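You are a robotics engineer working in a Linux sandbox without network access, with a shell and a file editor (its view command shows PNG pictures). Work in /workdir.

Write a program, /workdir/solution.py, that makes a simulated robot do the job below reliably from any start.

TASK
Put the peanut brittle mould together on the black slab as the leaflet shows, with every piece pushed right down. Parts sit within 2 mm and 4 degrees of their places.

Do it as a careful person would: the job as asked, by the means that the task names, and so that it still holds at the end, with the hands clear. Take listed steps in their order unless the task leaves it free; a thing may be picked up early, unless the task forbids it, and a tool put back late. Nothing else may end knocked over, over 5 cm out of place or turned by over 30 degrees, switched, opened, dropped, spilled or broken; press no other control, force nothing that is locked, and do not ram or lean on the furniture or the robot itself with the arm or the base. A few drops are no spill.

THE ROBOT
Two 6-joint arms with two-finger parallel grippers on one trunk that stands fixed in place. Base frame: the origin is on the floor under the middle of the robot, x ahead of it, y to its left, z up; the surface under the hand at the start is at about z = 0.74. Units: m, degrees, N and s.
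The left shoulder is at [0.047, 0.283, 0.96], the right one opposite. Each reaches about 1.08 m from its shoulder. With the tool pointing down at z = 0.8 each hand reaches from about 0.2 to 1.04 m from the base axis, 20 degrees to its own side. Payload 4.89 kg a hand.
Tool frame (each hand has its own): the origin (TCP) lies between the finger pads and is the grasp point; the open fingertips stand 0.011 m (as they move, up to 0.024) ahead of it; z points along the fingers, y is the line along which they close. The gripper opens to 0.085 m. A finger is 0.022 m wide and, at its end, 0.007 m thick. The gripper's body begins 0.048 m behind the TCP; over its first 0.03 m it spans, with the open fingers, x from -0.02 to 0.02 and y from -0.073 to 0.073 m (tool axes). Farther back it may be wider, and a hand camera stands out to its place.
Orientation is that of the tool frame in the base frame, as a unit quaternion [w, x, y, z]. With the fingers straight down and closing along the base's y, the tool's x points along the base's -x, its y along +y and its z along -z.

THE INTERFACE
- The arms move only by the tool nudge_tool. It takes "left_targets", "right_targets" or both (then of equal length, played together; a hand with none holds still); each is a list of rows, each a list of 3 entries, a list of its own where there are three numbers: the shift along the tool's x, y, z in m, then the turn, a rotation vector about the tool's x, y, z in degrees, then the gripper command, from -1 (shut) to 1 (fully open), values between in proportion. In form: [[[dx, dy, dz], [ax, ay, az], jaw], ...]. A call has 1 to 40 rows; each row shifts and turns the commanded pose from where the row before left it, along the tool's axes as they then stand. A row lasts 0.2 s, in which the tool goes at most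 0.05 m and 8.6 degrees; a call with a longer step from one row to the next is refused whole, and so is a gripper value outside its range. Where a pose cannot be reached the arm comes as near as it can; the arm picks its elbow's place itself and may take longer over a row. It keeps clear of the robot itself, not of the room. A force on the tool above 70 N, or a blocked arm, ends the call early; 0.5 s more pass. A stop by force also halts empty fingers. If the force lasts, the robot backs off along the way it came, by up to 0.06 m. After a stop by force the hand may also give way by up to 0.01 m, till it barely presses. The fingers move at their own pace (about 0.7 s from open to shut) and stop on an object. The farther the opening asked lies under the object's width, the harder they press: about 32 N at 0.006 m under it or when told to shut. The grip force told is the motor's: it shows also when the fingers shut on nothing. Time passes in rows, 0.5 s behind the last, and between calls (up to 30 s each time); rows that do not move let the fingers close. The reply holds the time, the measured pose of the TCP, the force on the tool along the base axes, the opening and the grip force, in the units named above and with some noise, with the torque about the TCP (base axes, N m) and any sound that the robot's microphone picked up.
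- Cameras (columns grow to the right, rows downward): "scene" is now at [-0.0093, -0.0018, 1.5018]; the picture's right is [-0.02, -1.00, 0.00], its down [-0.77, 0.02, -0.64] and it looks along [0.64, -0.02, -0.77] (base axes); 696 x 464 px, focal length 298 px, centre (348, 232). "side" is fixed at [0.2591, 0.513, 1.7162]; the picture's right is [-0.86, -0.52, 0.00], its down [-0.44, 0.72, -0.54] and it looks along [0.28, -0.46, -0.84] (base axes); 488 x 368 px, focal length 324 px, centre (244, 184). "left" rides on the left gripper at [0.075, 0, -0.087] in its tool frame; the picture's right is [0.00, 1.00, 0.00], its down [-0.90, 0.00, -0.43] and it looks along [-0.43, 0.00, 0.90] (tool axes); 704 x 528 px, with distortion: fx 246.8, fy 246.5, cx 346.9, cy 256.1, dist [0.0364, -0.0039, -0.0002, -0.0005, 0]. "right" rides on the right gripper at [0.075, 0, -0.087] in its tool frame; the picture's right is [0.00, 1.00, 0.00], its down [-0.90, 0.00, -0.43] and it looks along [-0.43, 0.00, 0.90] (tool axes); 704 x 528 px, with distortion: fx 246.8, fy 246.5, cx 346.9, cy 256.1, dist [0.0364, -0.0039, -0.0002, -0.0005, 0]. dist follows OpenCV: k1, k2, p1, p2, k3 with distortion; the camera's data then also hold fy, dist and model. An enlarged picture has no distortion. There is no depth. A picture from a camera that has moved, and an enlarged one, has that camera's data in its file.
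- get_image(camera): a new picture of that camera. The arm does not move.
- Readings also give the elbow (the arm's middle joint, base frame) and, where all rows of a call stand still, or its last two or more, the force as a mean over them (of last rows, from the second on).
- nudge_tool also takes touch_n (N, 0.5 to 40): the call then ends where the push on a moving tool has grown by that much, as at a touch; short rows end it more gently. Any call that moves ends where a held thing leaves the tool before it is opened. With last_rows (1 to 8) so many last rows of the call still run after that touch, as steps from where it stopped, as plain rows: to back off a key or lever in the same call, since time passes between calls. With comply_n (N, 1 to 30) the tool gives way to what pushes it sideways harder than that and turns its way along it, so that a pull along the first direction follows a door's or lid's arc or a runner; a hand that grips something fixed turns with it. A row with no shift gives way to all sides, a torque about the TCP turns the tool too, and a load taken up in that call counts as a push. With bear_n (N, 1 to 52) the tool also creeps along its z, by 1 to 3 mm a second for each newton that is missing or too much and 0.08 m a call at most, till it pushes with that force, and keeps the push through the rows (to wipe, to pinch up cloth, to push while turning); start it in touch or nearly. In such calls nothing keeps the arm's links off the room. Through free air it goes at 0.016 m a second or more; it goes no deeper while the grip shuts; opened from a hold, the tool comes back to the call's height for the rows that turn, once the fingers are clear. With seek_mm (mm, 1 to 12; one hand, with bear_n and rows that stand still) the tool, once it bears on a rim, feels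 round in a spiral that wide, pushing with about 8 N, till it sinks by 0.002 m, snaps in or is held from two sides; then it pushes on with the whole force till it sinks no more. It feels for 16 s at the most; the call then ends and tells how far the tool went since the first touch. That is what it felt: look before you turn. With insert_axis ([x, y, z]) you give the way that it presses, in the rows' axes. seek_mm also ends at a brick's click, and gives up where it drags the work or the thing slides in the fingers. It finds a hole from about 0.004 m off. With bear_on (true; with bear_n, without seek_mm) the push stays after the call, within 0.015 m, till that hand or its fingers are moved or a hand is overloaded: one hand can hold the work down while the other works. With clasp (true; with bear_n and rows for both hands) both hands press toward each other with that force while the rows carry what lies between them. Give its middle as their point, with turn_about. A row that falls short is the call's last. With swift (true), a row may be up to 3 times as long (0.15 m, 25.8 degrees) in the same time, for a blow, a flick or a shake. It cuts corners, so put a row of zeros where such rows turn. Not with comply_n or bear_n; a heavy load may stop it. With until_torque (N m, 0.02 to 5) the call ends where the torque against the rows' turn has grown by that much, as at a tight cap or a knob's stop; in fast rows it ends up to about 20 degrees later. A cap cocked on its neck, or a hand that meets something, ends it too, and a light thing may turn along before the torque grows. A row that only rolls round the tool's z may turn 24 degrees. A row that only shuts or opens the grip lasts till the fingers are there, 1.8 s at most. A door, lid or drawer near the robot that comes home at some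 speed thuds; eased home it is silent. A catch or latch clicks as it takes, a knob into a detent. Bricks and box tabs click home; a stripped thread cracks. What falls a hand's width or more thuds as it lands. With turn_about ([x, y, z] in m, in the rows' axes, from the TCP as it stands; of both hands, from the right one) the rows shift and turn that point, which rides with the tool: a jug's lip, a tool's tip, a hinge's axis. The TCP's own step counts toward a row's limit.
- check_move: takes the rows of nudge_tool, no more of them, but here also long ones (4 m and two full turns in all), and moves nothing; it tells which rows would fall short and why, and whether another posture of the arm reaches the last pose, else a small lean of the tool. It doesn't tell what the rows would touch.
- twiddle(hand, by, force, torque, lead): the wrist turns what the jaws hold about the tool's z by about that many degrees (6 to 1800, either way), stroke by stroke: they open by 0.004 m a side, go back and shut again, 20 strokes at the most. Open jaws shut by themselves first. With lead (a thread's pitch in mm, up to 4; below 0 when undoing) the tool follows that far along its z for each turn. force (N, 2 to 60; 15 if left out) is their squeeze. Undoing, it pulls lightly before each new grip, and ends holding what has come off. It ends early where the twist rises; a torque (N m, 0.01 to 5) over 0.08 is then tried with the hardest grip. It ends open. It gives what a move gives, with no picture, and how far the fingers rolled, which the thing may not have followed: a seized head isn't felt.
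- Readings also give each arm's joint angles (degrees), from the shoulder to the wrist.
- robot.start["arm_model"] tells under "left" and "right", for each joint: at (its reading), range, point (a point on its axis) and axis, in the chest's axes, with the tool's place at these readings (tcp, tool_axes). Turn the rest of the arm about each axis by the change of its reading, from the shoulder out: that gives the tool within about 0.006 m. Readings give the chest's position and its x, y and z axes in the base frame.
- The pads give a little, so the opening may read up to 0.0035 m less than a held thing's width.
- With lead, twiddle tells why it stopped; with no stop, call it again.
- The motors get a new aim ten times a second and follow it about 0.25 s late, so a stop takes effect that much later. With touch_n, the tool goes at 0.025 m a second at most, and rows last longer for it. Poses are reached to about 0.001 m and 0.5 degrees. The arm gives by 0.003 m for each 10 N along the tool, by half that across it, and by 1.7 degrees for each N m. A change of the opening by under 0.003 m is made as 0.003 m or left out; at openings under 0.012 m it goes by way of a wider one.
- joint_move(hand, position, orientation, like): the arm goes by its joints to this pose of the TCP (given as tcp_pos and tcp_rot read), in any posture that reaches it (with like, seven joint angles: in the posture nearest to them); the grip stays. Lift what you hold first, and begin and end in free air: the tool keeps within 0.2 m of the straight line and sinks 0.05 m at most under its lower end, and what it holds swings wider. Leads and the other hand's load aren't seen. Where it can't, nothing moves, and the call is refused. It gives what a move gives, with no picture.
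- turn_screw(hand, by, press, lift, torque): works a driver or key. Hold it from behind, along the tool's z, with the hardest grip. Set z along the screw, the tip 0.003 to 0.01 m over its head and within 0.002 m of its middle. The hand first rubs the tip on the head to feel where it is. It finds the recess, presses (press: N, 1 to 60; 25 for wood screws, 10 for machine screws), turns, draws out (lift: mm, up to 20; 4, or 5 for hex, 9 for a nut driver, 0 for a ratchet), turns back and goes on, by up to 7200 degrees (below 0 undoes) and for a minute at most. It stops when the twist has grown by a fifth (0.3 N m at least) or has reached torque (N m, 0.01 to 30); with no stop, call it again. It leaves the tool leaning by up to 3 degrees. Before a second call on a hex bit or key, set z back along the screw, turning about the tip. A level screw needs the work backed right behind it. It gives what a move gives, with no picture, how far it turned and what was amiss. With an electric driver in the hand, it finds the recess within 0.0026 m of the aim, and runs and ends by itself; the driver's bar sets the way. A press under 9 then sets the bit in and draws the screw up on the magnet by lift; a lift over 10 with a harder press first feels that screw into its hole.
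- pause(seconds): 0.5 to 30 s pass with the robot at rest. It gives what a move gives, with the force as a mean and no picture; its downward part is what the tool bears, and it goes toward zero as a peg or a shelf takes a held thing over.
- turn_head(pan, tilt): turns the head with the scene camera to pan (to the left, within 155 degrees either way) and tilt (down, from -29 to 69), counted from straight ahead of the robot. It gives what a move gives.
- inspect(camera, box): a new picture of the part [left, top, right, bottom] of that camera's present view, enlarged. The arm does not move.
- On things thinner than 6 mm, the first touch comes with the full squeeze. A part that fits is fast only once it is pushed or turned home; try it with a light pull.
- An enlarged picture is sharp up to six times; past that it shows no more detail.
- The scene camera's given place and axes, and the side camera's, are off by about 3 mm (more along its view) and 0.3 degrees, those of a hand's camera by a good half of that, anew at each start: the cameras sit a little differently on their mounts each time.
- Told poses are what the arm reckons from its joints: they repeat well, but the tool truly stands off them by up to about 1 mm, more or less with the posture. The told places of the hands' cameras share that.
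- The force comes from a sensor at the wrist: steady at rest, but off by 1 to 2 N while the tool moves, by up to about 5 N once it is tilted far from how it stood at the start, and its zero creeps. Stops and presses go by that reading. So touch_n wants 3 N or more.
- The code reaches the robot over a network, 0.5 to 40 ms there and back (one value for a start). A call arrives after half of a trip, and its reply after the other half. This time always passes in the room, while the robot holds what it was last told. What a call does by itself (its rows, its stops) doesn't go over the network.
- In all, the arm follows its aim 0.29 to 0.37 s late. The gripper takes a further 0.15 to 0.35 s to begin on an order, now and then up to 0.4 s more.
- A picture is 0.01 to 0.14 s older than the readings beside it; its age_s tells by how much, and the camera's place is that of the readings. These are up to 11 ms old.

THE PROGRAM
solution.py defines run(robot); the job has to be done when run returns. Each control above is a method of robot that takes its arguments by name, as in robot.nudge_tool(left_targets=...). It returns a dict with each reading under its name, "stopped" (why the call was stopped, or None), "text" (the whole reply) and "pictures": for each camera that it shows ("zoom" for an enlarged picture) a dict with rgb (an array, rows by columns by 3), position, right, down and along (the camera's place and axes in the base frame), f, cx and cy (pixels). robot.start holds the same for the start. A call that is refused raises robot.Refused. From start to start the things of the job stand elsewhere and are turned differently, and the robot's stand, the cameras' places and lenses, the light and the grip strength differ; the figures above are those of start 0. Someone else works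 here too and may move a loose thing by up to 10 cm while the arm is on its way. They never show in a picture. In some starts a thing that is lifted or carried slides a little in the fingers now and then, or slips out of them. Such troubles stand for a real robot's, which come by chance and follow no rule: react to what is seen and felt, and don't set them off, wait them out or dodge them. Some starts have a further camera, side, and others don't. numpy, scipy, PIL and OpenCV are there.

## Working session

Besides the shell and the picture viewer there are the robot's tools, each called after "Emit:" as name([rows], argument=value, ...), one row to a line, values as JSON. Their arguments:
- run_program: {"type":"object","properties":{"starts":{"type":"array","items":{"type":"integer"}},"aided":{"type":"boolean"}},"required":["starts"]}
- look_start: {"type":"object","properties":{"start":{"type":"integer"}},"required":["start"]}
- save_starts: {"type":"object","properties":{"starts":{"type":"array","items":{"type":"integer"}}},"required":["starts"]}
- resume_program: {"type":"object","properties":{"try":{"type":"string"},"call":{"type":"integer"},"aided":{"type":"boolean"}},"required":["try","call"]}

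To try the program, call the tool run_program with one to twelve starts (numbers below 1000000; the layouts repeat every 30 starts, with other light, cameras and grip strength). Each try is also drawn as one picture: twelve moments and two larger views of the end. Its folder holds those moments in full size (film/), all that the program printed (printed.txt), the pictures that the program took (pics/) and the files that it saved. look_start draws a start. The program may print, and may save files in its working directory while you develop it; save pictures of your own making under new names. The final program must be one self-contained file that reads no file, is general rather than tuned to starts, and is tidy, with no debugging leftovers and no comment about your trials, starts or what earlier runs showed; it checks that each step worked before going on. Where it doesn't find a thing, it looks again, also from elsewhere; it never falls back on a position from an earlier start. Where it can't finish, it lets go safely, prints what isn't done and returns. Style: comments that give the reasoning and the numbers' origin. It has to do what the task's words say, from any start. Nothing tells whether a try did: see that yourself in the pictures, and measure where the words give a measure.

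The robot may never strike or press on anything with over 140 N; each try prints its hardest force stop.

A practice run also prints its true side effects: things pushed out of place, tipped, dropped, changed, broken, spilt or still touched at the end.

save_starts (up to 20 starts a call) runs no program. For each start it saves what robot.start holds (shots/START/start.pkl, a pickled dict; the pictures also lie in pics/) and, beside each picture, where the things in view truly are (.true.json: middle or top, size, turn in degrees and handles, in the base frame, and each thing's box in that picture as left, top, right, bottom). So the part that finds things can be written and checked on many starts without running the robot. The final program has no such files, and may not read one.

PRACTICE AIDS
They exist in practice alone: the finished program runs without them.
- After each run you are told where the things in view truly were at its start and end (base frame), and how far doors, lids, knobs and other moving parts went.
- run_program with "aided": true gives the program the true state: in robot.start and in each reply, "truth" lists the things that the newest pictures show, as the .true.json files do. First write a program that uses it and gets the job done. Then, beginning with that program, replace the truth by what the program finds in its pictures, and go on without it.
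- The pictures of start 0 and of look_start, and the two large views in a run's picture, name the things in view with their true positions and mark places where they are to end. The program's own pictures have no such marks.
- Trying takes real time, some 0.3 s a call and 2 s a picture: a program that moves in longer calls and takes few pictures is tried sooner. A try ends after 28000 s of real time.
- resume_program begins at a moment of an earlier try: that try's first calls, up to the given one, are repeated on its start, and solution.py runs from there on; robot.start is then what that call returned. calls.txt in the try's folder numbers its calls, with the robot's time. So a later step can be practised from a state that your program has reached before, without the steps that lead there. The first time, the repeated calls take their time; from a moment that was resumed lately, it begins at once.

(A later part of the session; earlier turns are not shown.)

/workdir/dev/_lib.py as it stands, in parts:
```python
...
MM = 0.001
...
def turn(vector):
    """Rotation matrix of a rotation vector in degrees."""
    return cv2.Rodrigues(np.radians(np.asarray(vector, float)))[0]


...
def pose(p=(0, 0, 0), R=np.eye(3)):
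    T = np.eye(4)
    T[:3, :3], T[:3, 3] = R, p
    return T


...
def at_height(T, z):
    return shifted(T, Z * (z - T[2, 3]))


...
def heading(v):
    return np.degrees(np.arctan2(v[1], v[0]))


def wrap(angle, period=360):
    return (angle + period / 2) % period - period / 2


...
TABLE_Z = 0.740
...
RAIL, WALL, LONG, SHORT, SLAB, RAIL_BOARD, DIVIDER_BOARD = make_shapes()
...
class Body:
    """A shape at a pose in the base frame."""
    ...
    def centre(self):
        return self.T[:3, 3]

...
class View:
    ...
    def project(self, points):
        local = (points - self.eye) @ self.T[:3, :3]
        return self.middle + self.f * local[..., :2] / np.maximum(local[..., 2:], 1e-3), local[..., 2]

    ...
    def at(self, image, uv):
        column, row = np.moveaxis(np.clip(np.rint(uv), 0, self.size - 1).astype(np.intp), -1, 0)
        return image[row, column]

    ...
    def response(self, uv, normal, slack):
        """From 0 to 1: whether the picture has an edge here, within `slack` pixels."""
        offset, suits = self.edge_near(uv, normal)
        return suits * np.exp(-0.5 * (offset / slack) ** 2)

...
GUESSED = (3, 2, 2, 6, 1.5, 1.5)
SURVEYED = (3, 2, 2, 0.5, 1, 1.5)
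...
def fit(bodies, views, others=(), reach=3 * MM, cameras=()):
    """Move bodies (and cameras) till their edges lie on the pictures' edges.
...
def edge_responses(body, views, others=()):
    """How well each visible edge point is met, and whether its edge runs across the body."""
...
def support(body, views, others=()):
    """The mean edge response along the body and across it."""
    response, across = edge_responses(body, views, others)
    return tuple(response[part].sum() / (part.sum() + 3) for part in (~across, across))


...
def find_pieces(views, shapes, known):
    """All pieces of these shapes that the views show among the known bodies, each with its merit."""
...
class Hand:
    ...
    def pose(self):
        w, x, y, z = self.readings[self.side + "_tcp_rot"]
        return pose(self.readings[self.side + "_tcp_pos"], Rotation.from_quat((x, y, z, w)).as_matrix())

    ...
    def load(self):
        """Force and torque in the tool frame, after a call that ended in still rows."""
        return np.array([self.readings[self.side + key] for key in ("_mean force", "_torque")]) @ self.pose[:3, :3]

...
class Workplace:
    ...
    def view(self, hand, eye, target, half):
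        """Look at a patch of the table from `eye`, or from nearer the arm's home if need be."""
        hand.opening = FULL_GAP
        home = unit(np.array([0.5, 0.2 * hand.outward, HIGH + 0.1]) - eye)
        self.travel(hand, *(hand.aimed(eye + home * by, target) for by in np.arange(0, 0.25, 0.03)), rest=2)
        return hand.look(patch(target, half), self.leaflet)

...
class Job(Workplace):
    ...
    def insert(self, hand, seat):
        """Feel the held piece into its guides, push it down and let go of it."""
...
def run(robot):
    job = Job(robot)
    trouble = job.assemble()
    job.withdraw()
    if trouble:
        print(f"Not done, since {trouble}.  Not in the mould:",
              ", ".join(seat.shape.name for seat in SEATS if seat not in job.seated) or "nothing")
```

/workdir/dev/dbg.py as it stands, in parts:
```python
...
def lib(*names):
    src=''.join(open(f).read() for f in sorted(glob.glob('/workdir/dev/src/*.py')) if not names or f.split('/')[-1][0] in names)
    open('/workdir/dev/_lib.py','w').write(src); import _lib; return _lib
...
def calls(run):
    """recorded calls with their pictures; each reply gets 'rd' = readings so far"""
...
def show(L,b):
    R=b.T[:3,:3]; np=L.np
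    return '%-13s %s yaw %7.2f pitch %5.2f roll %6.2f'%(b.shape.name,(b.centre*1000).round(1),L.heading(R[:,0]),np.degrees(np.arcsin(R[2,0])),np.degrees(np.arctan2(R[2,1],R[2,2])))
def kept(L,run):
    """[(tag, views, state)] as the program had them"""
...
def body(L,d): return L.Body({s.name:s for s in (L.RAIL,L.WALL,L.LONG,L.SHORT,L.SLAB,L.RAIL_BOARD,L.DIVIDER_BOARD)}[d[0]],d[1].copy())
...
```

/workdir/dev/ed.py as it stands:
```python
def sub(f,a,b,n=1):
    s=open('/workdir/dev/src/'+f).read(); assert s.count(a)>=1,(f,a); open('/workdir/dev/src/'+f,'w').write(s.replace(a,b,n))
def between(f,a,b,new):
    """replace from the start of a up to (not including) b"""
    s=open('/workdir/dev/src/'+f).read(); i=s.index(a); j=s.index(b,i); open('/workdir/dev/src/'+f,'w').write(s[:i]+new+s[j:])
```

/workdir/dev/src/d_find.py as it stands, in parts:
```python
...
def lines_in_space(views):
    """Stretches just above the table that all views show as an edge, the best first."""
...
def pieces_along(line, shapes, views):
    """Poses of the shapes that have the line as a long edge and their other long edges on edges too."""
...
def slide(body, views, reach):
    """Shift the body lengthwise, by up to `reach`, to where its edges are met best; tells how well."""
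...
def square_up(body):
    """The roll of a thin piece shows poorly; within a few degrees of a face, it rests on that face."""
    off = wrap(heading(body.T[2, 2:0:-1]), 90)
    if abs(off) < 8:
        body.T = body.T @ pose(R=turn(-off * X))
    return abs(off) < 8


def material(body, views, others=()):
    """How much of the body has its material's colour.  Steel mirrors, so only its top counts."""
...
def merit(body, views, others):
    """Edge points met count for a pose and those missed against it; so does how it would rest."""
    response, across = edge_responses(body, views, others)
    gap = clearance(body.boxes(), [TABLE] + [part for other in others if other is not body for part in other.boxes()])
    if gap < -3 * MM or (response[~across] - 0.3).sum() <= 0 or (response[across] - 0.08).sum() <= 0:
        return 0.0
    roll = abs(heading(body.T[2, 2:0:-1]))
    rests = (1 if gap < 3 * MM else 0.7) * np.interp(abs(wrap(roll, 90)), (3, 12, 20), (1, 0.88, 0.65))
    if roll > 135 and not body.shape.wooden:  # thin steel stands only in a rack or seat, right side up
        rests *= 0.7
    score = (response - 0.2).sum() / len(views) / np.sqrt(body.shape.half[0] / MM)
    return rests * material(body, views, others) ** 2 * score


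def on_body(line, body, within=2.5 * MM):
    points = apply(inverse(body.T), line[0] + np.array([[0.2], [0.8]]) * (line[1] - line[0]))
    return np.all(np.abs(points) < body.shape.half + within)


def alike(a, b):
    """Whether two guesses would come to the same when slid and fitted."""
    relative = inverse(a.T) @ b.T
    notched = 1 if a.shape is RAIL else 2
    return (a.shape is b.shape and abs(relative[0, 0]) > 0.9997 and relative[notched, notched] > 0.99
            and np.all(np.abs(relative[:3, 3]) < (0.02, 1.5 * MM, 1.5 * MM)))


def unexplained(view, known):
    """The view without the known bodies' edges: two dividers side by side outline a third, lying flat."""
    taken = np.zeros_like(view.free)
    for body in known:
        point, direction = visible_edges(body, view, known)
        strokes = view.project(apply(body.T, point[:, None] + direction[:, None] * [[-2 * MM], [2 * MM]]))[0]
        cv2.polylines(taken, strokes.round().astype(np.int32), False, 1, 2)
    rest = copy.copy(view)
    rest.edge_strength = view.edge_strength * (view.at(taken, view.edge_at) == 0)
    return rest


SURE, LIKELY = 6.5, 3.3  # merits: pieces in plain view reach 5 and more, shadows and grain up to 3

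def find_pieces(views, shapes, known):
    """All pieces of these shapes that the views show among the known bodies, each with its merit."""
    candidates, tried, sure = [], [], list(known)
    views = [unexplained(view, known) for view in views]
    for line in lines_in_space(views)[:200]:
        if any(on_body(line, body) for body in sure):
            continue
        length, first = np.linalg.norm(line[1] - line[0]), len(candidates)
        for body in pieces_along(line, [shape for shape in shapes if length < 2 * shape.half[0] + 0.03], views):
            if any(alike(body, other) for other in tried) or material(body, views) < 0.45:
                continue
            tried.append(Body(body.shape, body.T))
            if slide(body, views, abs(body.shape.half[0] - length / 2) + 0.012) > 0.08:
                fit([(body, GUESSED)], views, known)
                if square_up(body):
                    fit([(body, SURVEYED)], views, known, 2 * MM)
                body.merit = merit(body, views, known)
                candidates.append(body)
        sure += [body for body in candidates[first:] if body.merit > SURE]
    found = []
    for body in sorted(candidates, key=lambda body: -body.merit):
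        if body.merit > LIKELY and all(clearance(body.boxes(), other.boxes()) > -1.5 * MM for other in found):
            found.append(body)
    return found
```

View /workdir/pics/m1.png

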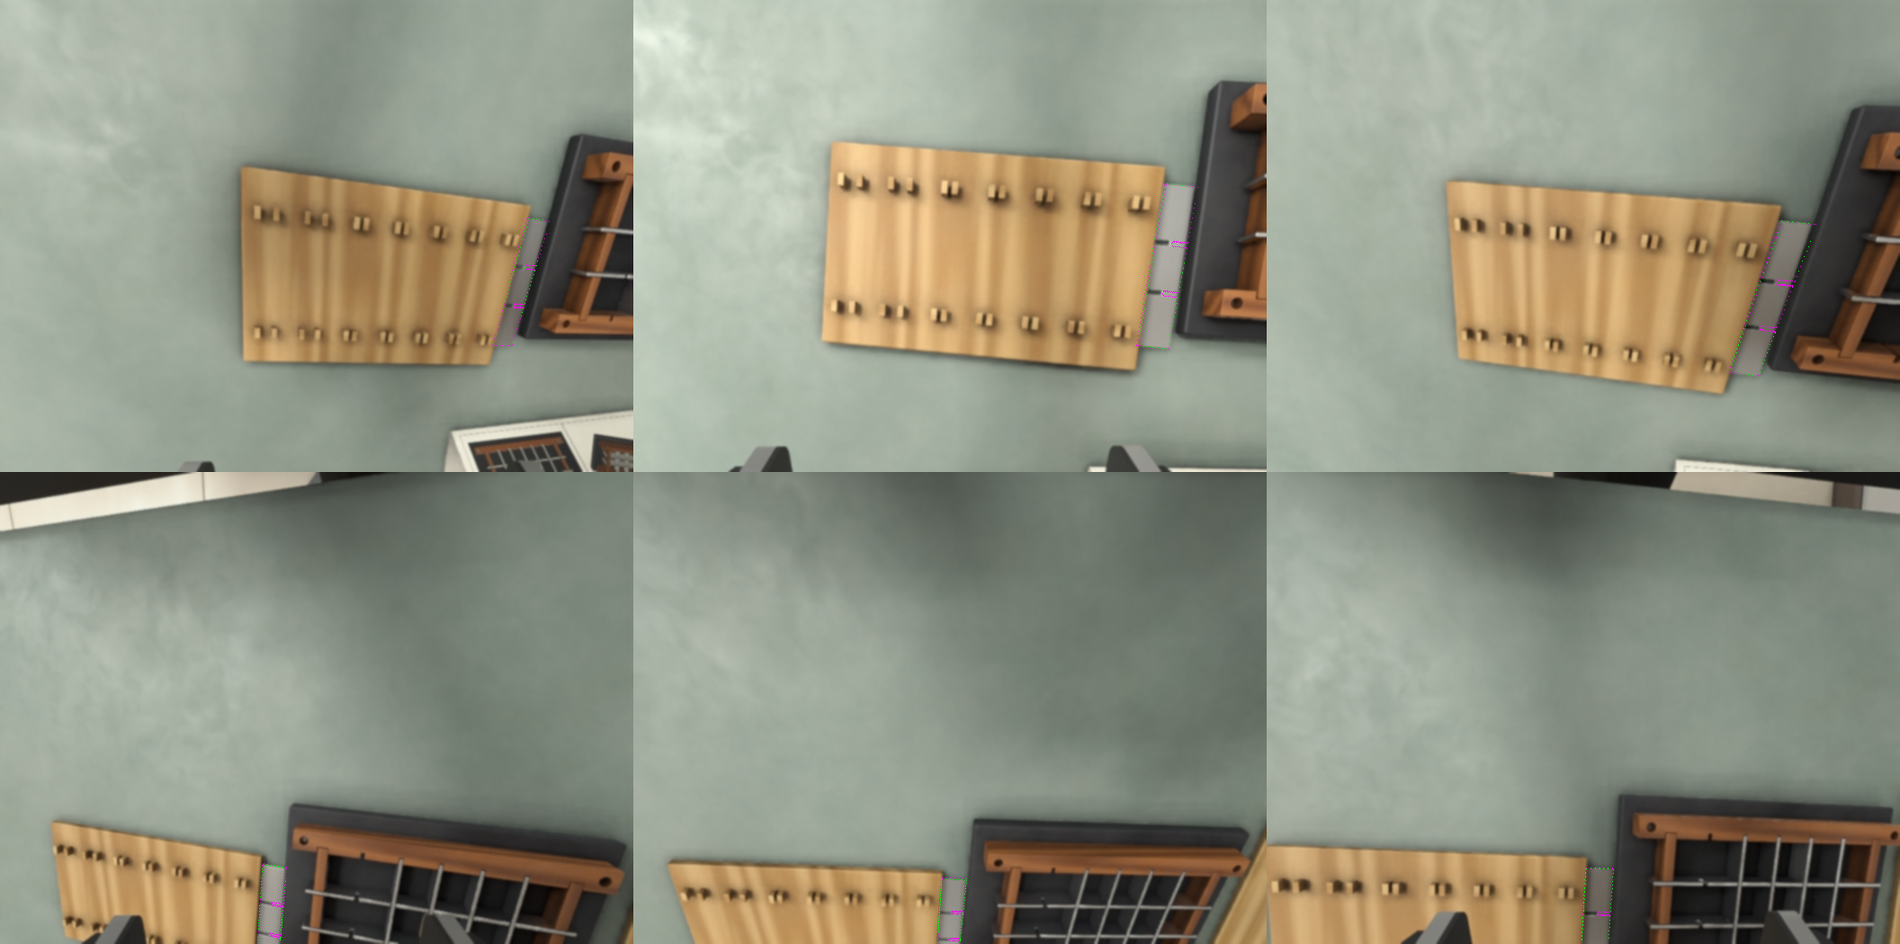

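```bash
cd /workdir/dev; nproc; free -g | head -2; cat > t26.py <<'E'
"""t26.py TAG RUNS.. : benchmark of find_pieces on recorded surveys (aided runs) -> /tmp/bench_TAG.pkl"""
import os; os.environ['OMP_NUM_THREADS']=os.environ['OPENBLAS_NUM_THREADS']='1'
from dbg import *; L=lib(); from _lib import *
import multiprocessing as mp
cv2.setNumThreads(1); L.log=lambda *a,**k:None; L.LIKELY=2.0
SH={'grooved rail':RAIL,'end wall':WALL,'long divider':LONG,'short divider':SHORT}
def work(run):
    c=pickle.load(open(run+'/calls.pkl','rb')); out=[]; last=None; same=0
    for tag,make,st,n in kept(L,run):
        if tag!='survey' or len(st['boards'])<2: continue
        T={}
        for k in range(n-5,n+1):
            for t in c[k][2].get('truth',[]):
                if t['name'] in SH: T[tuple(np.round(t['centre'],2))]=t
        T=list(T.values()); near=lambda b,t,d=.007:b.shape is SH[t['name']] and np.linalg.norm(b.centre-t['centre'])<d
        known=[body(L,d) for d in [st['slab'],*st['boards'],*st['seated'].values()]]
        known+=[b for b in (body(L,d) for d in st['loose']) if any(near(b,t) for t in T)]
        held=[h for h in st['hands'].values() if h['held']]
        new=[t for t in T if not any(near(b,t) for b in known) and t['centre'][2]<.81]
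        key=sorted(tuple(np.round(t['centre'],2)) for t in new); same=same+1 if key==last else 0; last=key
        if same>(5 if new else 0): continue
        views=make(); t0=time.process_time()
        found=find_pieces(views,list({SH[t['name']] for t in new}|{SHORT,LONG}),known); dt=time.process_time()-t0
        for t in new:
            ends=np.array(t['centre'])+np.outer((-1,1),turn(Z*t['yaw'])[:,0])*SH[t['name']].half[0]
            if all(v.at(v.free,v.project(ends)[0]).all() for v in views):
                m=[b for b in found if near(b,t)]
                out.append(('true',run[-11:],n,t['name'],t['centre'],t['tilt'],m[0].merit if m else 0,show(L,m[0])[14:] if m else ''))
        out+=[('false',run[-11:],n,b.shape.name,b.centre.round(3).tolist(),0,b.merit,show(L,b)[14:]) for b in found if not any(near(b,t) for t in T)]
        out.append(('time',dt))
    return out
runs=[r for a in sys.argv[2:] for r in sorted(glob.glob('/workdir/runs/'+a+'*'))]
R=sum(mp.Pool(os.cpu_count()).map(work,runs,1),[]); pickle.dump(R,open('/tmp/bench_%s.pkl'%sys.argv[1],'wb'))
tr=np.array([r[6] for r in R if r[0]=='true']); fa=np.array([r[6] for r in R if r[0]=='false']); ti=[r[1] for r in R if r[0]=='time']
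print(len(ti),'surveys, cpu %.1f'%np.mean(ti),'true',len(tr))
for th in (2,2.5,3,3.3,3.7,4,4.5,5): print(th,'missed',(tr<=th).sum(),'false',(fa>th).sum())
E
time python3 t26.py base 053 043
```

```text
2
               total        used        free      shared  buff/cache   available
Mem:               3           0           3           0           0           3
245 surveys, cpu 3.1 true 200
2 missed 45 false 36
2.5 missed 46 false 23
3 missed 53 false 18
3.3 missed 58 false 18
3.7 missed 61 false 10
4 missed 67 false 7
4.5 missed 74 false 5
5 missed 87 false 5
real	7m38.355s
user	13m23.410s
sys	0m0.715s
```

```bash
cd /workdir/dev; cat > t27.py <<'E'
"""t27.py TAG [TAG2]: list misses and false finds, grouped"""
import pickle,sys,collections,numpy as np
for tag in sys.argv[1:]:
    R=pickle.load(open('/tmp/bench_%s.pkl'%tag,'rb')); G=collections.defaultdict(list)
    for r in R:
        if r[0]=='true': G[(r[1],r[3][:5],tuple(np.round(r[4],2).tolist()),round(r[4][2],3),r[5])].append((r[2],round(r[6],1)))
    print('==',tag)
    for k,v in G.items():
        if min(m for _,m in v)<3.5: print('MISS',*k,' '.join('%d:%.1f'%x for x in v[:8]))
    for r in R:
        if r[0]=='false' and r[6]>3.0: print('FALSE',r[1],r[2],r[3][:5],r[7],'%.1f'%r[6])
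E
python3 t27.py base
```

```text
== base
MISS 053_start30 end w (0.64, -0.31, 0.76) 0.761 121 114:3.6 120:0.0 126:4.6
MISS 053_start31 short (0.6, -0.07, 0.74) 0.741 90 342:0.0 348:0.0 354:0.0 386:0.0 392:0.0 413:3.9 534:0.0 540:0.0
MISS 053_start31 short (0.58, -0.07, 0.74) 0.741 90 604:0.0 610:0.0
MISS 053_start31 short (0.51, -0.07, 0.74) 0.741 90 672:0.0 678:0.0 684:0.0 690:0.0
MISS 053_start31 short (0.57, -0.07, 0.74) 0.741 90 729:0.0 735:0.0 741:0.0
MISS 053_start33 long  (0.79, 0.3, 0.74) 0.741 90 304:10.6 311:0.0 317:10.5 324:0.0 330:10.6 337:10.6
MISS 053_start34 short (0.59, -0.19, 0.75) 0.75 44 403:0.0 409:0.0 415:0.0
MISS 053_start34 short (0.59, -0.19, 0.75) 0.751 42 447:0.0 453:0.0 534:0.0 540:4.6
MISS 053_start34 short (0.59, -0.19, 0.75) 0.751 43 472:3.3 478:3.1 484:4.0
MISS 053_start38 end w (0.65, -0.28, 0.76) 0.764 151 114:2.7 120:2.7 126:3.2 185:0.0 191:3.0
MISS 053_start40 short (0.59, -0.07, 0.75) 0.748 60 403:0.0 409:0.0 415:0.0 451:0.0 457:0.0 548:4.0 555:0.0 561:2.5
MISS 053_start40 short (0.59, -0.07, 0.75) 0.748 59 476:4.6 482:0.0 488:0.0
MISS 053_start44 short (0.68, -0.08, 0.75) 0.75 47 331:2.5 337:0.0 343:0.0
MISS 053_start44 short (0.68, -0.08, 0.75) 0.75 46 376:0.0 382:0.0
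MISS 053_start44 short (0.68, -0.08, 0.75) 0.75 45 415:0.0
MISS 043_start30 end w (0.63, -0.24, 0.76) 0.761 56 147:3.0 153:3.1 220:3.4
MISS 043_start31 long  (0.61, 0.37, 0.75) 0.751 90 463:14.6 480:0.0 486:14.1 503:13.9
MISS 043_start35 end w (0.62, -0.28, 0.76) 0.761 57 210:0.0 216:2.7 234:3.8 275:4.4
MISS 043_start37 long  (0.66, 0.36, 0.75) 0.751 90 458:15.5 475:16.4 492:0.0 498:15.5
MISS 043_start37 long  (0.67, 0.35, 0.75) 0.751 90 515:0.0 532:15.7
MISS 043_start44 short (0.67, -0.09, 0.75) 0.75 46 888:2.3 894:0.0 900:2.8 912:5.9
FALSE 053_start31 754 long  [457.  105.9 773. ] yaw   86.11 pitch -0.24 roll -21.13 4.1
FALSE 053_start32 102 short [590.8 273.9 754.9] yaw   -0.23 pitch -0.07 roll  -2.62 4.2
FALSE 053_start32 102 short [621.8 339.  763.1] yaw -175.26 pitch -0.09 roll   2.15 3.4
FALSE 053_start32 102 short [578.7 378.5 762.5] yaw -175.15 pitch -0.30 roll  -2.67 3.4
FALSE 053_start44 451 short [741.   31.9 758.6] yaw   82.08 pitch  0.10 roll   0.70 3.5
FALSE 043_start30 102 short [586.2 197.3 753.8] yaw -177.47 pitch  0.27 roll   3.78 3.5
FALSE 043_start32 431 short [634.7 275.2 763.1] yaw   -0.31 pitch -0.16 roll   0.94 3.3
FALSE 043_start33 164 short [755.2 -22.1 756.2] yaw -174.67 pitch -0.29 roll   3.56 3.6
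FALSE 043_start33 418 long  [638.8  92.8 767.5] yaw  -84.37 pitch -0.35 roll  19.51 3.4
FALSE 043_start33 469 long  [515.9  -3.5 756.9] yaw  178.84 pitch  0.20 roll  -8.14 3.8
FALSE 043_start33 486 long  [642.5  92.6 771.4] yaw   95.41 pitch -0.16 roll -31.49 3.6
FALSE 043_start33 503 long  [636.8 109.3 768. ] yaw  -84.68 pitch  0.28 roll  20.43 3.8
FALSE 043_start36 773 long  [694.   88.1 774.1] yaw   94.36 pitch  0.36 roll -23.36 3.8
FALSE 043_start44 201 short [ 675.4 -279.5  764.3] yaw    0.09 pitch  0.07 roll  -0.30 8.1
FALSE 043_start44 201 short [ 675.2 -240.5  764.8] yaw    0.01 pitch -0.10 roll  -0.15 7.3
FALSE 043_start44 201 short [ 675.2 -124.1  764.4] yaw -179.93 pitch -0.16 roll   0.22 6.2
FALSE 043_start44 201 short [ 675.4 -164.   764.1] yaw -179.89 pitch -0.02 roll   4.17 5.9
FALSE 043_start44 201 short [ 675.1 -201.8  764.4] yaw    0.11 pitch -0.12 roll  -0.31 5.9
```

```bash
cd /workdir/dev; cat > /tmp/e2.py <<'E'
import sys; sys.path.insert(0,'/workdir/dev')
from ed import *
d='d_find.py'
sub(d,'''    rest = copy.copy(view)
    rest.edge_strength = view.edge_strength * (view.at(taken, view.edge_at) == 0)
''','''    rest = copy.copy(view)
    rest.free = view.free * (1 - taken)
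    rest.edge_strength = view.edge_strength * (view.at(taken, view.edge_at) == 0)
''')
between(d,'def find_pieces(','    found = []\n    for body in sorted(candidates','''def guesses(shapes, views, sure):
    """Rough poses of pieces, each with how far it may be off lengthwise; `sure` may grow meanwhile."""
    for line in lines_in_space(views)[:200]:
        if not any(on_body(line, body) for body in sure):
            length = np.linalg.norm(line[1] - line[0])
            for body in pieces_along(line, [shape for shape in shapes if length < 2 * shape.half[0] + 0.03], views):
                yield body, abs(body.shape.half[0] - length / 2) + 0.012
    # Between the slab and a board, a fallen divider may show no long edge of its own.
    for slab, shape, end, roll, flip in itertools.product(
            sure[:1], {LONG, SHORT} & {*shapes}, (90, -90), (90, 60, 45, 30, -65), (0, 180)):
        R = turn(X * (roll + flip))
        _, width, height = np.abs(R) @ shape.half
        beside = slab.T @ pose(R=turn(Z * end)) @ pose((0, SLAB.half[0] + width + MM, 0), R)
        yield Body(shape, at_height(beside, TABLE_Z + height)), 0.12


def find_pieces(views, shapes, known):
    """All pieces of these shapes that the views show among the known bodies, each with its merit."""
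    candidates, tried, sure = [], [], list(known)
    views = [unexplained(view, known) for view in views]
    for body, reach in guesses(shapes, views, sure):
        if any(alike(body, other) for other in tried) or material(body, views) < 0.45:
            continue
        tried.append(Body(body.shape, body.T))
        if slide(body, views, reach) > 0.08:
            fit([(body, GUESSED)], views, known)
            if square_up(body):
                fit([(body, SURVEYED)], views, known, 2 * MM)
            body.merit = merit(body, views, known)
            candidates.append(body)
            if body.merit > SURE:
                sure.append(body)
''')
E
cp src/d_find.py /tmp/d_find_old.py; python3 /tmp/e2.py
cat > t28.py <<'E'
"""t28.py: features of true poses and of false candidates on the hard surveys"""
import os; os.environ['OMP_NUM_THREADS']=os.environ['OPENBLAS_NUM_THREADS']='1'
from dbg import *; L=lib(); from _lib import *
import multiprocessing as mp, collections
cv2.setNumThreads(1); L.log=lambda *a,**k:None; L.LIKELY=1.5
SH={'grooved rail':RAIL,'end wall':WALL,'long divider':LONG,'short divider':SHORT}
R=pickle.load(open('/tmp/bench_base.pkl','rb')); hard=collections.defaultdict(set)
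for r in R:
    if r[0]=='true' and r[6]<4.5 or r[0]=='false' and 2.4<r[6]<5: hard[r[1]].add(r[2])
def feats(b,views,known):
    out=[]
    for vs in (views[0],views[1]):
        r,a=edge_responses(b,vs,known); out+=[(~a).sum()/3,r[~a].mean() if (~a).any() else 0,a.sum()/3,r[a].mean() if a.any() else 0]
    return out+[material(b,views[0],known),abs(wrap(heading(b.T[2,2:0:-1]),90)),b.merit]
def work(run):
    c=pickle.load(open('/workdir/runs/'+run+'/calls.pkl','rb')); out=[]
    for tag,make,st,n in kept(L,'/workdir/runs/'+run):
        if tag!='survey' or n not in hard[run]: continue
        T={}
        for k in range(n-5,n+1):
            for t in c[k][2].get('truth',[]):
                if t['name'] in SH: T[tuple(np.round(t['centre'],2))]=t
        T=list(T.values()); near=lambda b,t,d=.007:b.shape is SH[t['name']] and np.linalg.norm(b.centre-t['centre'])<d
        known=[body(L,d) for d in [st['slab'],*st['boards'],*st['seated'].values()]]
        known+=[b for b in (body(L,d) for d in st['loose']) if any(near(b,t) for t in T)]
        new=[t for t in T if not any(near(b,t) for b in known) and t['centre'][2]<.81]
        views=make(); rest=[unexplained(v,known) for v in views]
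        found=find_pieces(views,list({SH[t['name']] for t in new}|{SHORT,LONG}),known)
        for t in new:
            ends=np.array(t['centre'])+np.outer((-1,1),turn(Z*t['yaw'])[:,0])*SH[t['name']].half[0]
            if all(v.at(v.free,v.project(ends)[0]).all() for v in views):
                m=[b for b in found if near(b,t)]; kind='true'
                if not m:
                    kind='miss'; m=[Body(SH[t['name']],pose(t['centre'],turn(Z*t['yaw'])@turn(X*r))) for r in (t['tilt'],-t['tilt'])]
                    for p in m: fit([(p,(1,1,1,2,.5,.5))],rest,known); p.merit=merit(p,rest,known)
                    m=[max(m,key=lambda p:sum(support(p,views,known)))]
                out.append((kind,run,n,t['name'][0],t['tilt'],feats(m[0],(rest,views),known),m[0].T))
        out+=[('false',run,n,b.shape.name[0],0,feats(b,(rest,views),known),b.T) for b in found if not any(near(b,t) for t in T)]
    return out
R=sum(mp.Pool(2).map(work,list(hard),1),[]); pickle.dump(R,open('/tmp/feat.pkl','wb'))
print({k:sum(r[0]==k for r in R) for k in('true','miss','false')})
E
time python3 t28.py; cat > t29.py <<'E'
import pickle,sys
R=pickle.load(open('/tmp/feat.pkl','rb'))
for k in sys.argv[2:]:
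    for r in R:
        if r[0]==k and (r[5][-1]>float(sys.argv[1]) if k=='false' else r[5][-1]<float(sys.argv[1])+2): print(k[0],r[1][1:3],r[1][-2:],r[2],r[3],r[4],'%d %.2f %d %.2f | %d %.2f %d %.2f | m%.2f r%d  %.1f'%tuple(r[5]),(r[6][:3,3]*1e3).round().astype(int) if k=='false' else '')
E
python3 t29.py 2.6 miss true false
```

```text
{'true': 62, 'miss': 27, 'false': 44}
m 53 30 120 e 121 73 0.67 73 0.52 | 89 0.65 79 0.50 | m0.98 r31  4.4 
m 53 31 386 s 90 82 0.35 63 0.59 | 89 0.36 78 0.49 | m0.98 r6  4.1 
m 53 31 540 s 90 55 0.34 61 0.49 | 81 0.43 74 0.41 | m0.98 r1  3.0 
m 53 31 610 s 90 38 0.34 66 0.56 | 83 0.58 79 0.47 | m0.98 r0  3.4 
m 53 31 735 s 90 20 0.23 73 0.67 | 74 0.53 80 0.62 | m0.98 r0  0.0 
m 53 31 741 s 90 58 0.44 65 0.55 | 83 0.61 77 0.49 | m0.98 r0  4.3 
m 53 34 403 s 44 76 0.62 8 0.21 | 109 0.65 10 0.19 | m0.97 r35  2.4 
m 53 34 409 s 44 52 0.69 53 0.34 | 108 0.76 59 0.31 | m0.79 r42  1.6 
m 53 34 415 s 44 48 0.58 33 0.30 | 108 0.70 36 0.27 | m0.94 r44  1.5 
m 53 34 447 s 42 56 0.61 51 0.33 | 109 0.70 55 0.32 | m0.96 r39  2.2 
m 53 34 453 s 42 60 0.53 27 0.31 | 108 0.65 30 0.30 | m0.97 r39  1.7 
m 53 34 534 s 42 59 0.63 31 0.30 | 109 0.69 34 0.29 | m0.97 r39  2.1 
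m 53 38 185 e 151 62 0.75 25 0.47 | 62 0.75 28 0.47 | m0.98 r29  3.1 
m 53 40 403 s 60 39 0.78 76 0.37 | 73 0.83 79 0.36 | m0.98 r28  2.8 
m 53 40 409 s 60 42 0.65 76 0.35 | 73 0.70 78 0.35 | m0.98 r26  2.3 
m 53 40 415 s 60 46 0.64 76 0.35 | 71 0.77 79 0.33 | m0.98 r27  2.4 
m 53 40 451 s 60 58 0.79 75 0.40 | 73 0.84 78 0.39 | m0.98 r28  0.0 
m 53 40 567 s 60 42 0.79 72 0.38 | 72 0.83 76 0.36 | m0.98 r27  2.9 
m 53 44 337 s 47 79 0.50 56 0.45 | 110 0.59 58 0.44 | m0.95 r43  2.7 
m 53 44 376 s 46 77 0.48 66 0.48 | 110 0.58 68 0.47 | m0.95 r43  2.8 
m 53 44 382 s 46 76 0.47 58 0.42 | 108 0.56 60 0.42 | m0.96 r43  2.4 
m 53 44 415 s 45 78 0.50 56 0.48 | 108 0.56 58 0.46 | m0.96 r42  2.8 
m 43 35 210 e 57 58 0.55 75 0.51 | 73 0.59 91 0.47 | m0.98 r32  3.4 
t 53 30 114 e 121 66 0.61 66 0.57 | 87 0.64 71 0.53 | m0.98 r31  3.9 
t 53 31 342 s 90 30 0.45 69 0.65 | 65 0.65 78 0.59 | m0.98 r0  4.5 
t 53 31 354 s 90 63 0.48 67 0.55 | 75 0.55 77 0.47 | m0.98 r10  4.3 
t 53 31 392 s 90 20 0.50 73 0.62 | 67 0.71 79 0.58 | m0.98 r0  4.3 
t 53 31 413 s 90 52 0.60 65 0.51 | 64 0.59 76 0.44 | m0.98 r14  3.9 
t 53 31 604 s 90 58 0.52 64 0.52 | 87 0.53 76 0.45 | m0.98 r10  4.1 
t 53 34 472 s 43 77 0.56 61 0.52 | 87 0.63 77 0.43 | m0.96 r36  3.5 
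t 53 34 478 s 43 73 0.47 73 0.54 | 106 0.53 84 0.49 | m0.98 r37  3.3 
t 53 38 114 e 151 61 0.72 19 0.43 | 62 0.70 23 0.43 | m0.98 r29  2.7 
t 53 38 120 e 151 62 0.75 29 0.45 | 62 0.75 31 0.43 | m0.98 r29  3.2 
t 53 38 126 e 151 64 0.70 58 0.40 | 76 0.68 62 0.38 | m0.99 r29  3.4 
t 53 38 191 e 151 64 0.70 54 0.37 | 76 0.71 58 0.37 | m0.99 r29  3.2 
t 53 38 688 s 21 90 0.59 23 0.33 | 109 0.58 31 0.37 | m0.98 r0  4.4 
t 53 40 95 s 0 103 0.50 8 0.14 | 110 0.51 9 0.14 | m0.97 r27  2.2 
t 53 40 95 s 0 108 0.53 31 0.30 | 108 0.53 31 0.30 | m0.98 r1  4.5 
t 53 40 457 s 60 50 0.80 75 0.38 | 73 0.84 78 0.37 | m0.98 r28  3.3 
t 53 40 482 s 59 61 0.72 73 0.52 | 88 0.68 77 0.51 | m0.98 r30  4.2 
t 53 40 548 s 60 64 0.74 72 0.54 | 94 0.69 79 0.53 | m0.98 r30  4.5 
t 53 40 555 s 60 49 0.67 75 0.43 | 72 0.72 79 0.42 | m0.98 r27  3.1 
t 53 40 561 s 60 43 0.70 77 0.48 | 79 0.74 84 0.45 | m0.98 r28  3.3 
t 53 40 938 s 68 44 0.75 71 0.49 | 56 0.75 76 0.46 | m0.98 r15  4.1 
t 53 44 331 s 47 75 0.50 43 0.43 | 106 0.55 45 0.43 | m0.96 r44  2.4 
t 53 44 343 s 47 73 0.52 70 0.31 | 106 0.57 73 0.30 | m0.93 r40  2.1 
t 53 44 440 s 43 88 0.55 70 0.51 | 110 0.56 71 0.51 | m0.97 r40  3.9 
t 43 30 147 e 56 52 0.59 77 0.53 | 70 0.59 87 0.53 | m0.97 r34  3.4 
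t 43 30 153 e 56 54 0.58 71 0.54 | 69 0.60 79 0.54 | m0.98 r33  3.4 
t 43 30 220 e 56 53 0.62 72 0.56 | 67 0.64 80 0.56 | m0.97 r31  3.6 
t 43 35 216 e 57 80 0.59 77 0.46 | 102 0.52 87 0.44 | m0.98 r31  3.8 
t 43 35 234 e 57 87 0.57 92 0.42 | 92 0.55 103 0.41 | m0.97 r32  3.9 
t 43 36 496 s 121 115 0.55 71 0.45 | 115 0.55 84 0.46 | m0.98 r32  4.3 
t 43 44 888 s 46 96 0.48 36 0.45 | 107 0.52 37 0.46 | m0.94 r44  2.5 
t 43 44 894 s 46 96 0.51 57 0.49 | 110 0.55 59 0.48 | m0.95 r44  3.3 
t 43 44 900 s 46 95 0.51 56 0.45 | 107 0.55 57 0.44 | m0.93 r44  2.9 
f 53 31 729 s 0 101 0.48 69 0.16 | 111 0.49 76 0.15 | m0.98 r0  3.0 [572 -71 760]
f 53 31 754 l 0 201 0.46 104 0.40 | 202 0.46 107 0.39 | m0.98 r21  4.2 [457 106 773]
f 53 32 102 s 0 91 0.60 7 0.25 | 109 0.57 10 0.18 | m0.98 r2  4.2 [615 274 755]
f 53 32 102 s 0 110 0.52 17 0.26 | 110 0.52 17 0.26 | m0.88 r2  3.4 [622 339 763]
f 53 32 102 s 0 103 0.58 9 0.10 | 103 0.58 9 0.10 | m0.85 r2  3.4 [579 379 763]
f 53 40 548 s 0 81 0.72 48 0.31 | 108 0.68 76 0.40 | m0.85 r23  2.7 [594  75 790]
f 53 40 567 s 0 67 0.56 45 0.47 | 107 0.41 60 0.47 | m0.93 r0  3.8 [597 111 785]
f 53 40 567 s 0 60 0.70 45 0.45 | 107 0.45 60 0.45 | m0.87 r0  3.8 [598  76 785]
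f 53 40 567 s 0 77 0.38 35 0.54 | 96 0.34 62 0.61 | m0.92 r0  2.6 [600  48 785]
f 53 40 938 s 0 110 0.43 8 0.23 | 110 0.43 10 0.20 | m0.98 r8  2.7 [598 -59 773]
f 53 44 451 s 0 92 0.53 18 0.44 | 98 0.52 36 0.27 | m0.98 r0  4.0 [748  80 758]
f 43 30 102 s 0 85 0.62 8 0.23 | 110 0.56 9 0.20 | m0.98 r3  4.1 [593 198 754]
f 43 32 431 s 0 104 0.48 6 0.13 | 110 0.50 10 0.16 | m0.98 r0  3.3 [635 275 763]
f 43 33 469 l 0 217 0.42 61 0.19 | 217 0.41 62 0.19 | m0.98 r8  3.8 [516  -4 757]
f 43 33 486 l 0 211 0.50 74 0.22 | 215 0.50 83 0.20 | m0.98 r31  3.7 [643  93 771]
f 43 33 503 l 0 128 0.57 48 0.22 | 193 0.51 71 0.20 | m0.97 r19  2.7 [637 110 768]
f 43 36 773 l 0 137 0.51 57 0.67 | 179 0.47 87 0.48 | m0.92 r23  3.5 [694  77 777]
f 43 37 228 l 0 205 0.42 31 0.19 | 210 0.41 34 0.20 | m0.98 r24  2.6 [621 -23 760]
f 43 37 492 s 0 108 0.50 10 0.13 | 110 0.50 16 0.09 | m0.98 r1  3.7 [612 286 764]
real	2m33.121s
user	5m0.287s
sys	0m0.607s
```

```bash
cd /workdir/dev; cat > /tmp/e3.py <<'E'
import sys; sys.path.insert(0,'/workdir/dev')
from ed import *
d='d_find.py'
between(d,'    for slab, shape, end, roll, flip in','\n\ndef find_pieces(','''    for slab, shape, end, (roll, gap), flip in itertools.product(
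            sure[:1], {LONG, SHORT} & {*shapes}, (90, -90), ((90, 1), (90, 4), (60, 0), (45, 0), (-65, 0)), (0, 180)):
        R = turn(X * (roll + flip))
        _, width, height = np.abs(R) @ shape.half
        beside = slab.T @ pose(R=turn(Z * end)) @ pose((0, SLAB.half[0] + width + gap * MM, 0), R)
        yield Body(shape, at_height(beside, TABLE_Z + height)), 0.12
''')
between(d,'    if gap < -3 * MM or (response[~across]','    if roll > 135','''    if gap < -3 * MM or (response[~across] - 0.2).sum() <= 0 or (response[across] - 0.08).sum() <= 0:
        return 0.0
    roll = abs(heading(body.T[2, 2:0:-1]))
    rests = (1 if gap < 3 * MM else 0.7) * np.interp(abs(wrap(roll, 90)), (3, 15), (1, 0.82))
''')
sub(d,'''    return rests * material(body, views, others) ** 2 * score''','''    ends = np.interp(response[across].mean(), (0.1, 0.4), (0.6, 1))  # shadows have long edges too, but no slots
    return rests * ends * material(body, views, others) ** 2 * score''')
E
python3 /tmp/e3.py; python3 - <<'E'
s=open('/workdir/dev/t26.py').read()
s=s.replace("    for tag,make,st,n in kept(L,run):\n        if tag!='survey' or len(st['boards'])<2: continue","    K=kept(L,run); boards=next(k[2]['boards'] for k in K if len(k[2]['boards'])==2)\n    for tag,make,st,n in K:\n        if tag!='survey': continue\n        if len(st['boards'])<2: st['boards']=boards")
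open('/workdir/dev/t26.py','w').write(s)
E
timeout 575 python3 t26.py v1 053; python3 t27.py v1
```

```text
153 surveys, cpu 4.0 true 232
2 missed 23 false 25
2.5 missed 25 false 14
3 missed 28 false 8
3.3 missed 33 false 5
3.7 missed 40 false 4
4 missed 49 false 2
4.5 missed 76 false 1
5 missed 93 false 1
== v1
MISS 053_start30 short (0.66, -0.18, 0.76) 0.764 0 16:3.1
MISS 053_start30 end w (0.64, -0.31, 0.76) 0.761 121 114:5.0 120:0.0 126:6.1
MISS 053_start31 short (0.6, -0.11, 0.76) 0.764 0 16:2.8
MISS 053_start31 short (0.59, -0.15, 0.76) 0.764 0 16:3.1
MISS 053_start31 short (0.6, -0.07, 0.74) 0.741 90 342:4.5 348:5.1 354:4.3 386:3.9 392:4.3 413:4.0 534:4.6 540:0.0
MISS 053_start31 short (0.58, -0.07, 0.74) 0.741 90 604:4.1 610:0.0
MISS 053_start33 long  (0.79, 0.3, 0.74) 0.741 90 304:11.9 311:11.3 317:11.7 324:0.0 330:11.4 337:11.7
MISS 053_start34 short (0.57, -0.23, 0.76) 0.764 0 16:0.0 105:4.2
MISS 053_start34 short (0.59, -0.19, 0.75) 0.75 44 403:0.0 409:0.0 415:0.0
MISS 053_start34 short (0.59, -0.19, 0.75) 0.751 42 447:0.0 453:0.0 534:0.0 540:6.0
MISS 053_start38 short (0.65, -0.12, 0.76) 0.764 0 16:3.2
MISS 053_start38 end w (0.65, -0.28, 0.76) 0.764 151 114:3.4 120:4.0 126:4.2 185:0.0 191:3.9
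MISS 053_start40 short (0.57, -0.11, 0.76) 0.764 0 16:2.7 95:0.0
MISS 053_start40 short (0.57, -0.15, 0.76) 0.764 0 16:2.3 95:3.9
MISS 053_start40 short (0.57, -0.22, 0.76) 0.764 0 16:2.9
MISS 053_start40 short (0.57, -0.26, 0.76) 0.764 0 16:3.2
MISS 053_start40 short (0.59, -0.07, 0.75) 0.748 60 403:0.0 409:0.0 415:0.0 451:0.0 457:0.0 548:5.6 555:3.9 561:3.9
MISS 053_start44 short (0.68, -0.08, 0.75) 0.75 47 331:3.0 337:0.0 343:2.4
MISS 053_start44 short (0.68, -0.08, 0.75) 0.75 46 376:0.0 382:0.0
MISS 053_start44 short (0.68, -0.08, 0.75) 0.75 45 415:0.0
FALSE 053_start31 754 long  [457.  105.9 773. ] yaw   86.10 pitch -0.25 roll -21.13 5.2
FALSE 053_start32 102 short [614.6 273.8 755. ] yaw  179.84 pitch -1.14 roll   2.46 3.4
FALSE 053_start36 23 long  [692.9 671.5 756.5] yaw    0.27 pitch -0.45 roll  22.37 3.2
FALSE 053_start37 16 short [ 636.4 -367.3  760.3] yaw   69.50 pitch  4.82 roll  -2.33 3.1
FALSE 053_start40 548 short [594.3  74.7 790.4] yaw -177.11 pitch  0.42 roll  66.63 3.0
FALSE 053_start40 567 short [596.9 110.9 785.1] yaw -177.40 pitch  0.14 roll  89.86 3.8
FALSE 053_start40 567 short [598.4  75.8 785. ] yaw    2.73 pitch -0.28 roll -89.89 3.8
FALSE 053_start44 451 short [747.6  79.8 758.4] yaw   82.07 pitch -0.20 roll   0.86 4.0
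```

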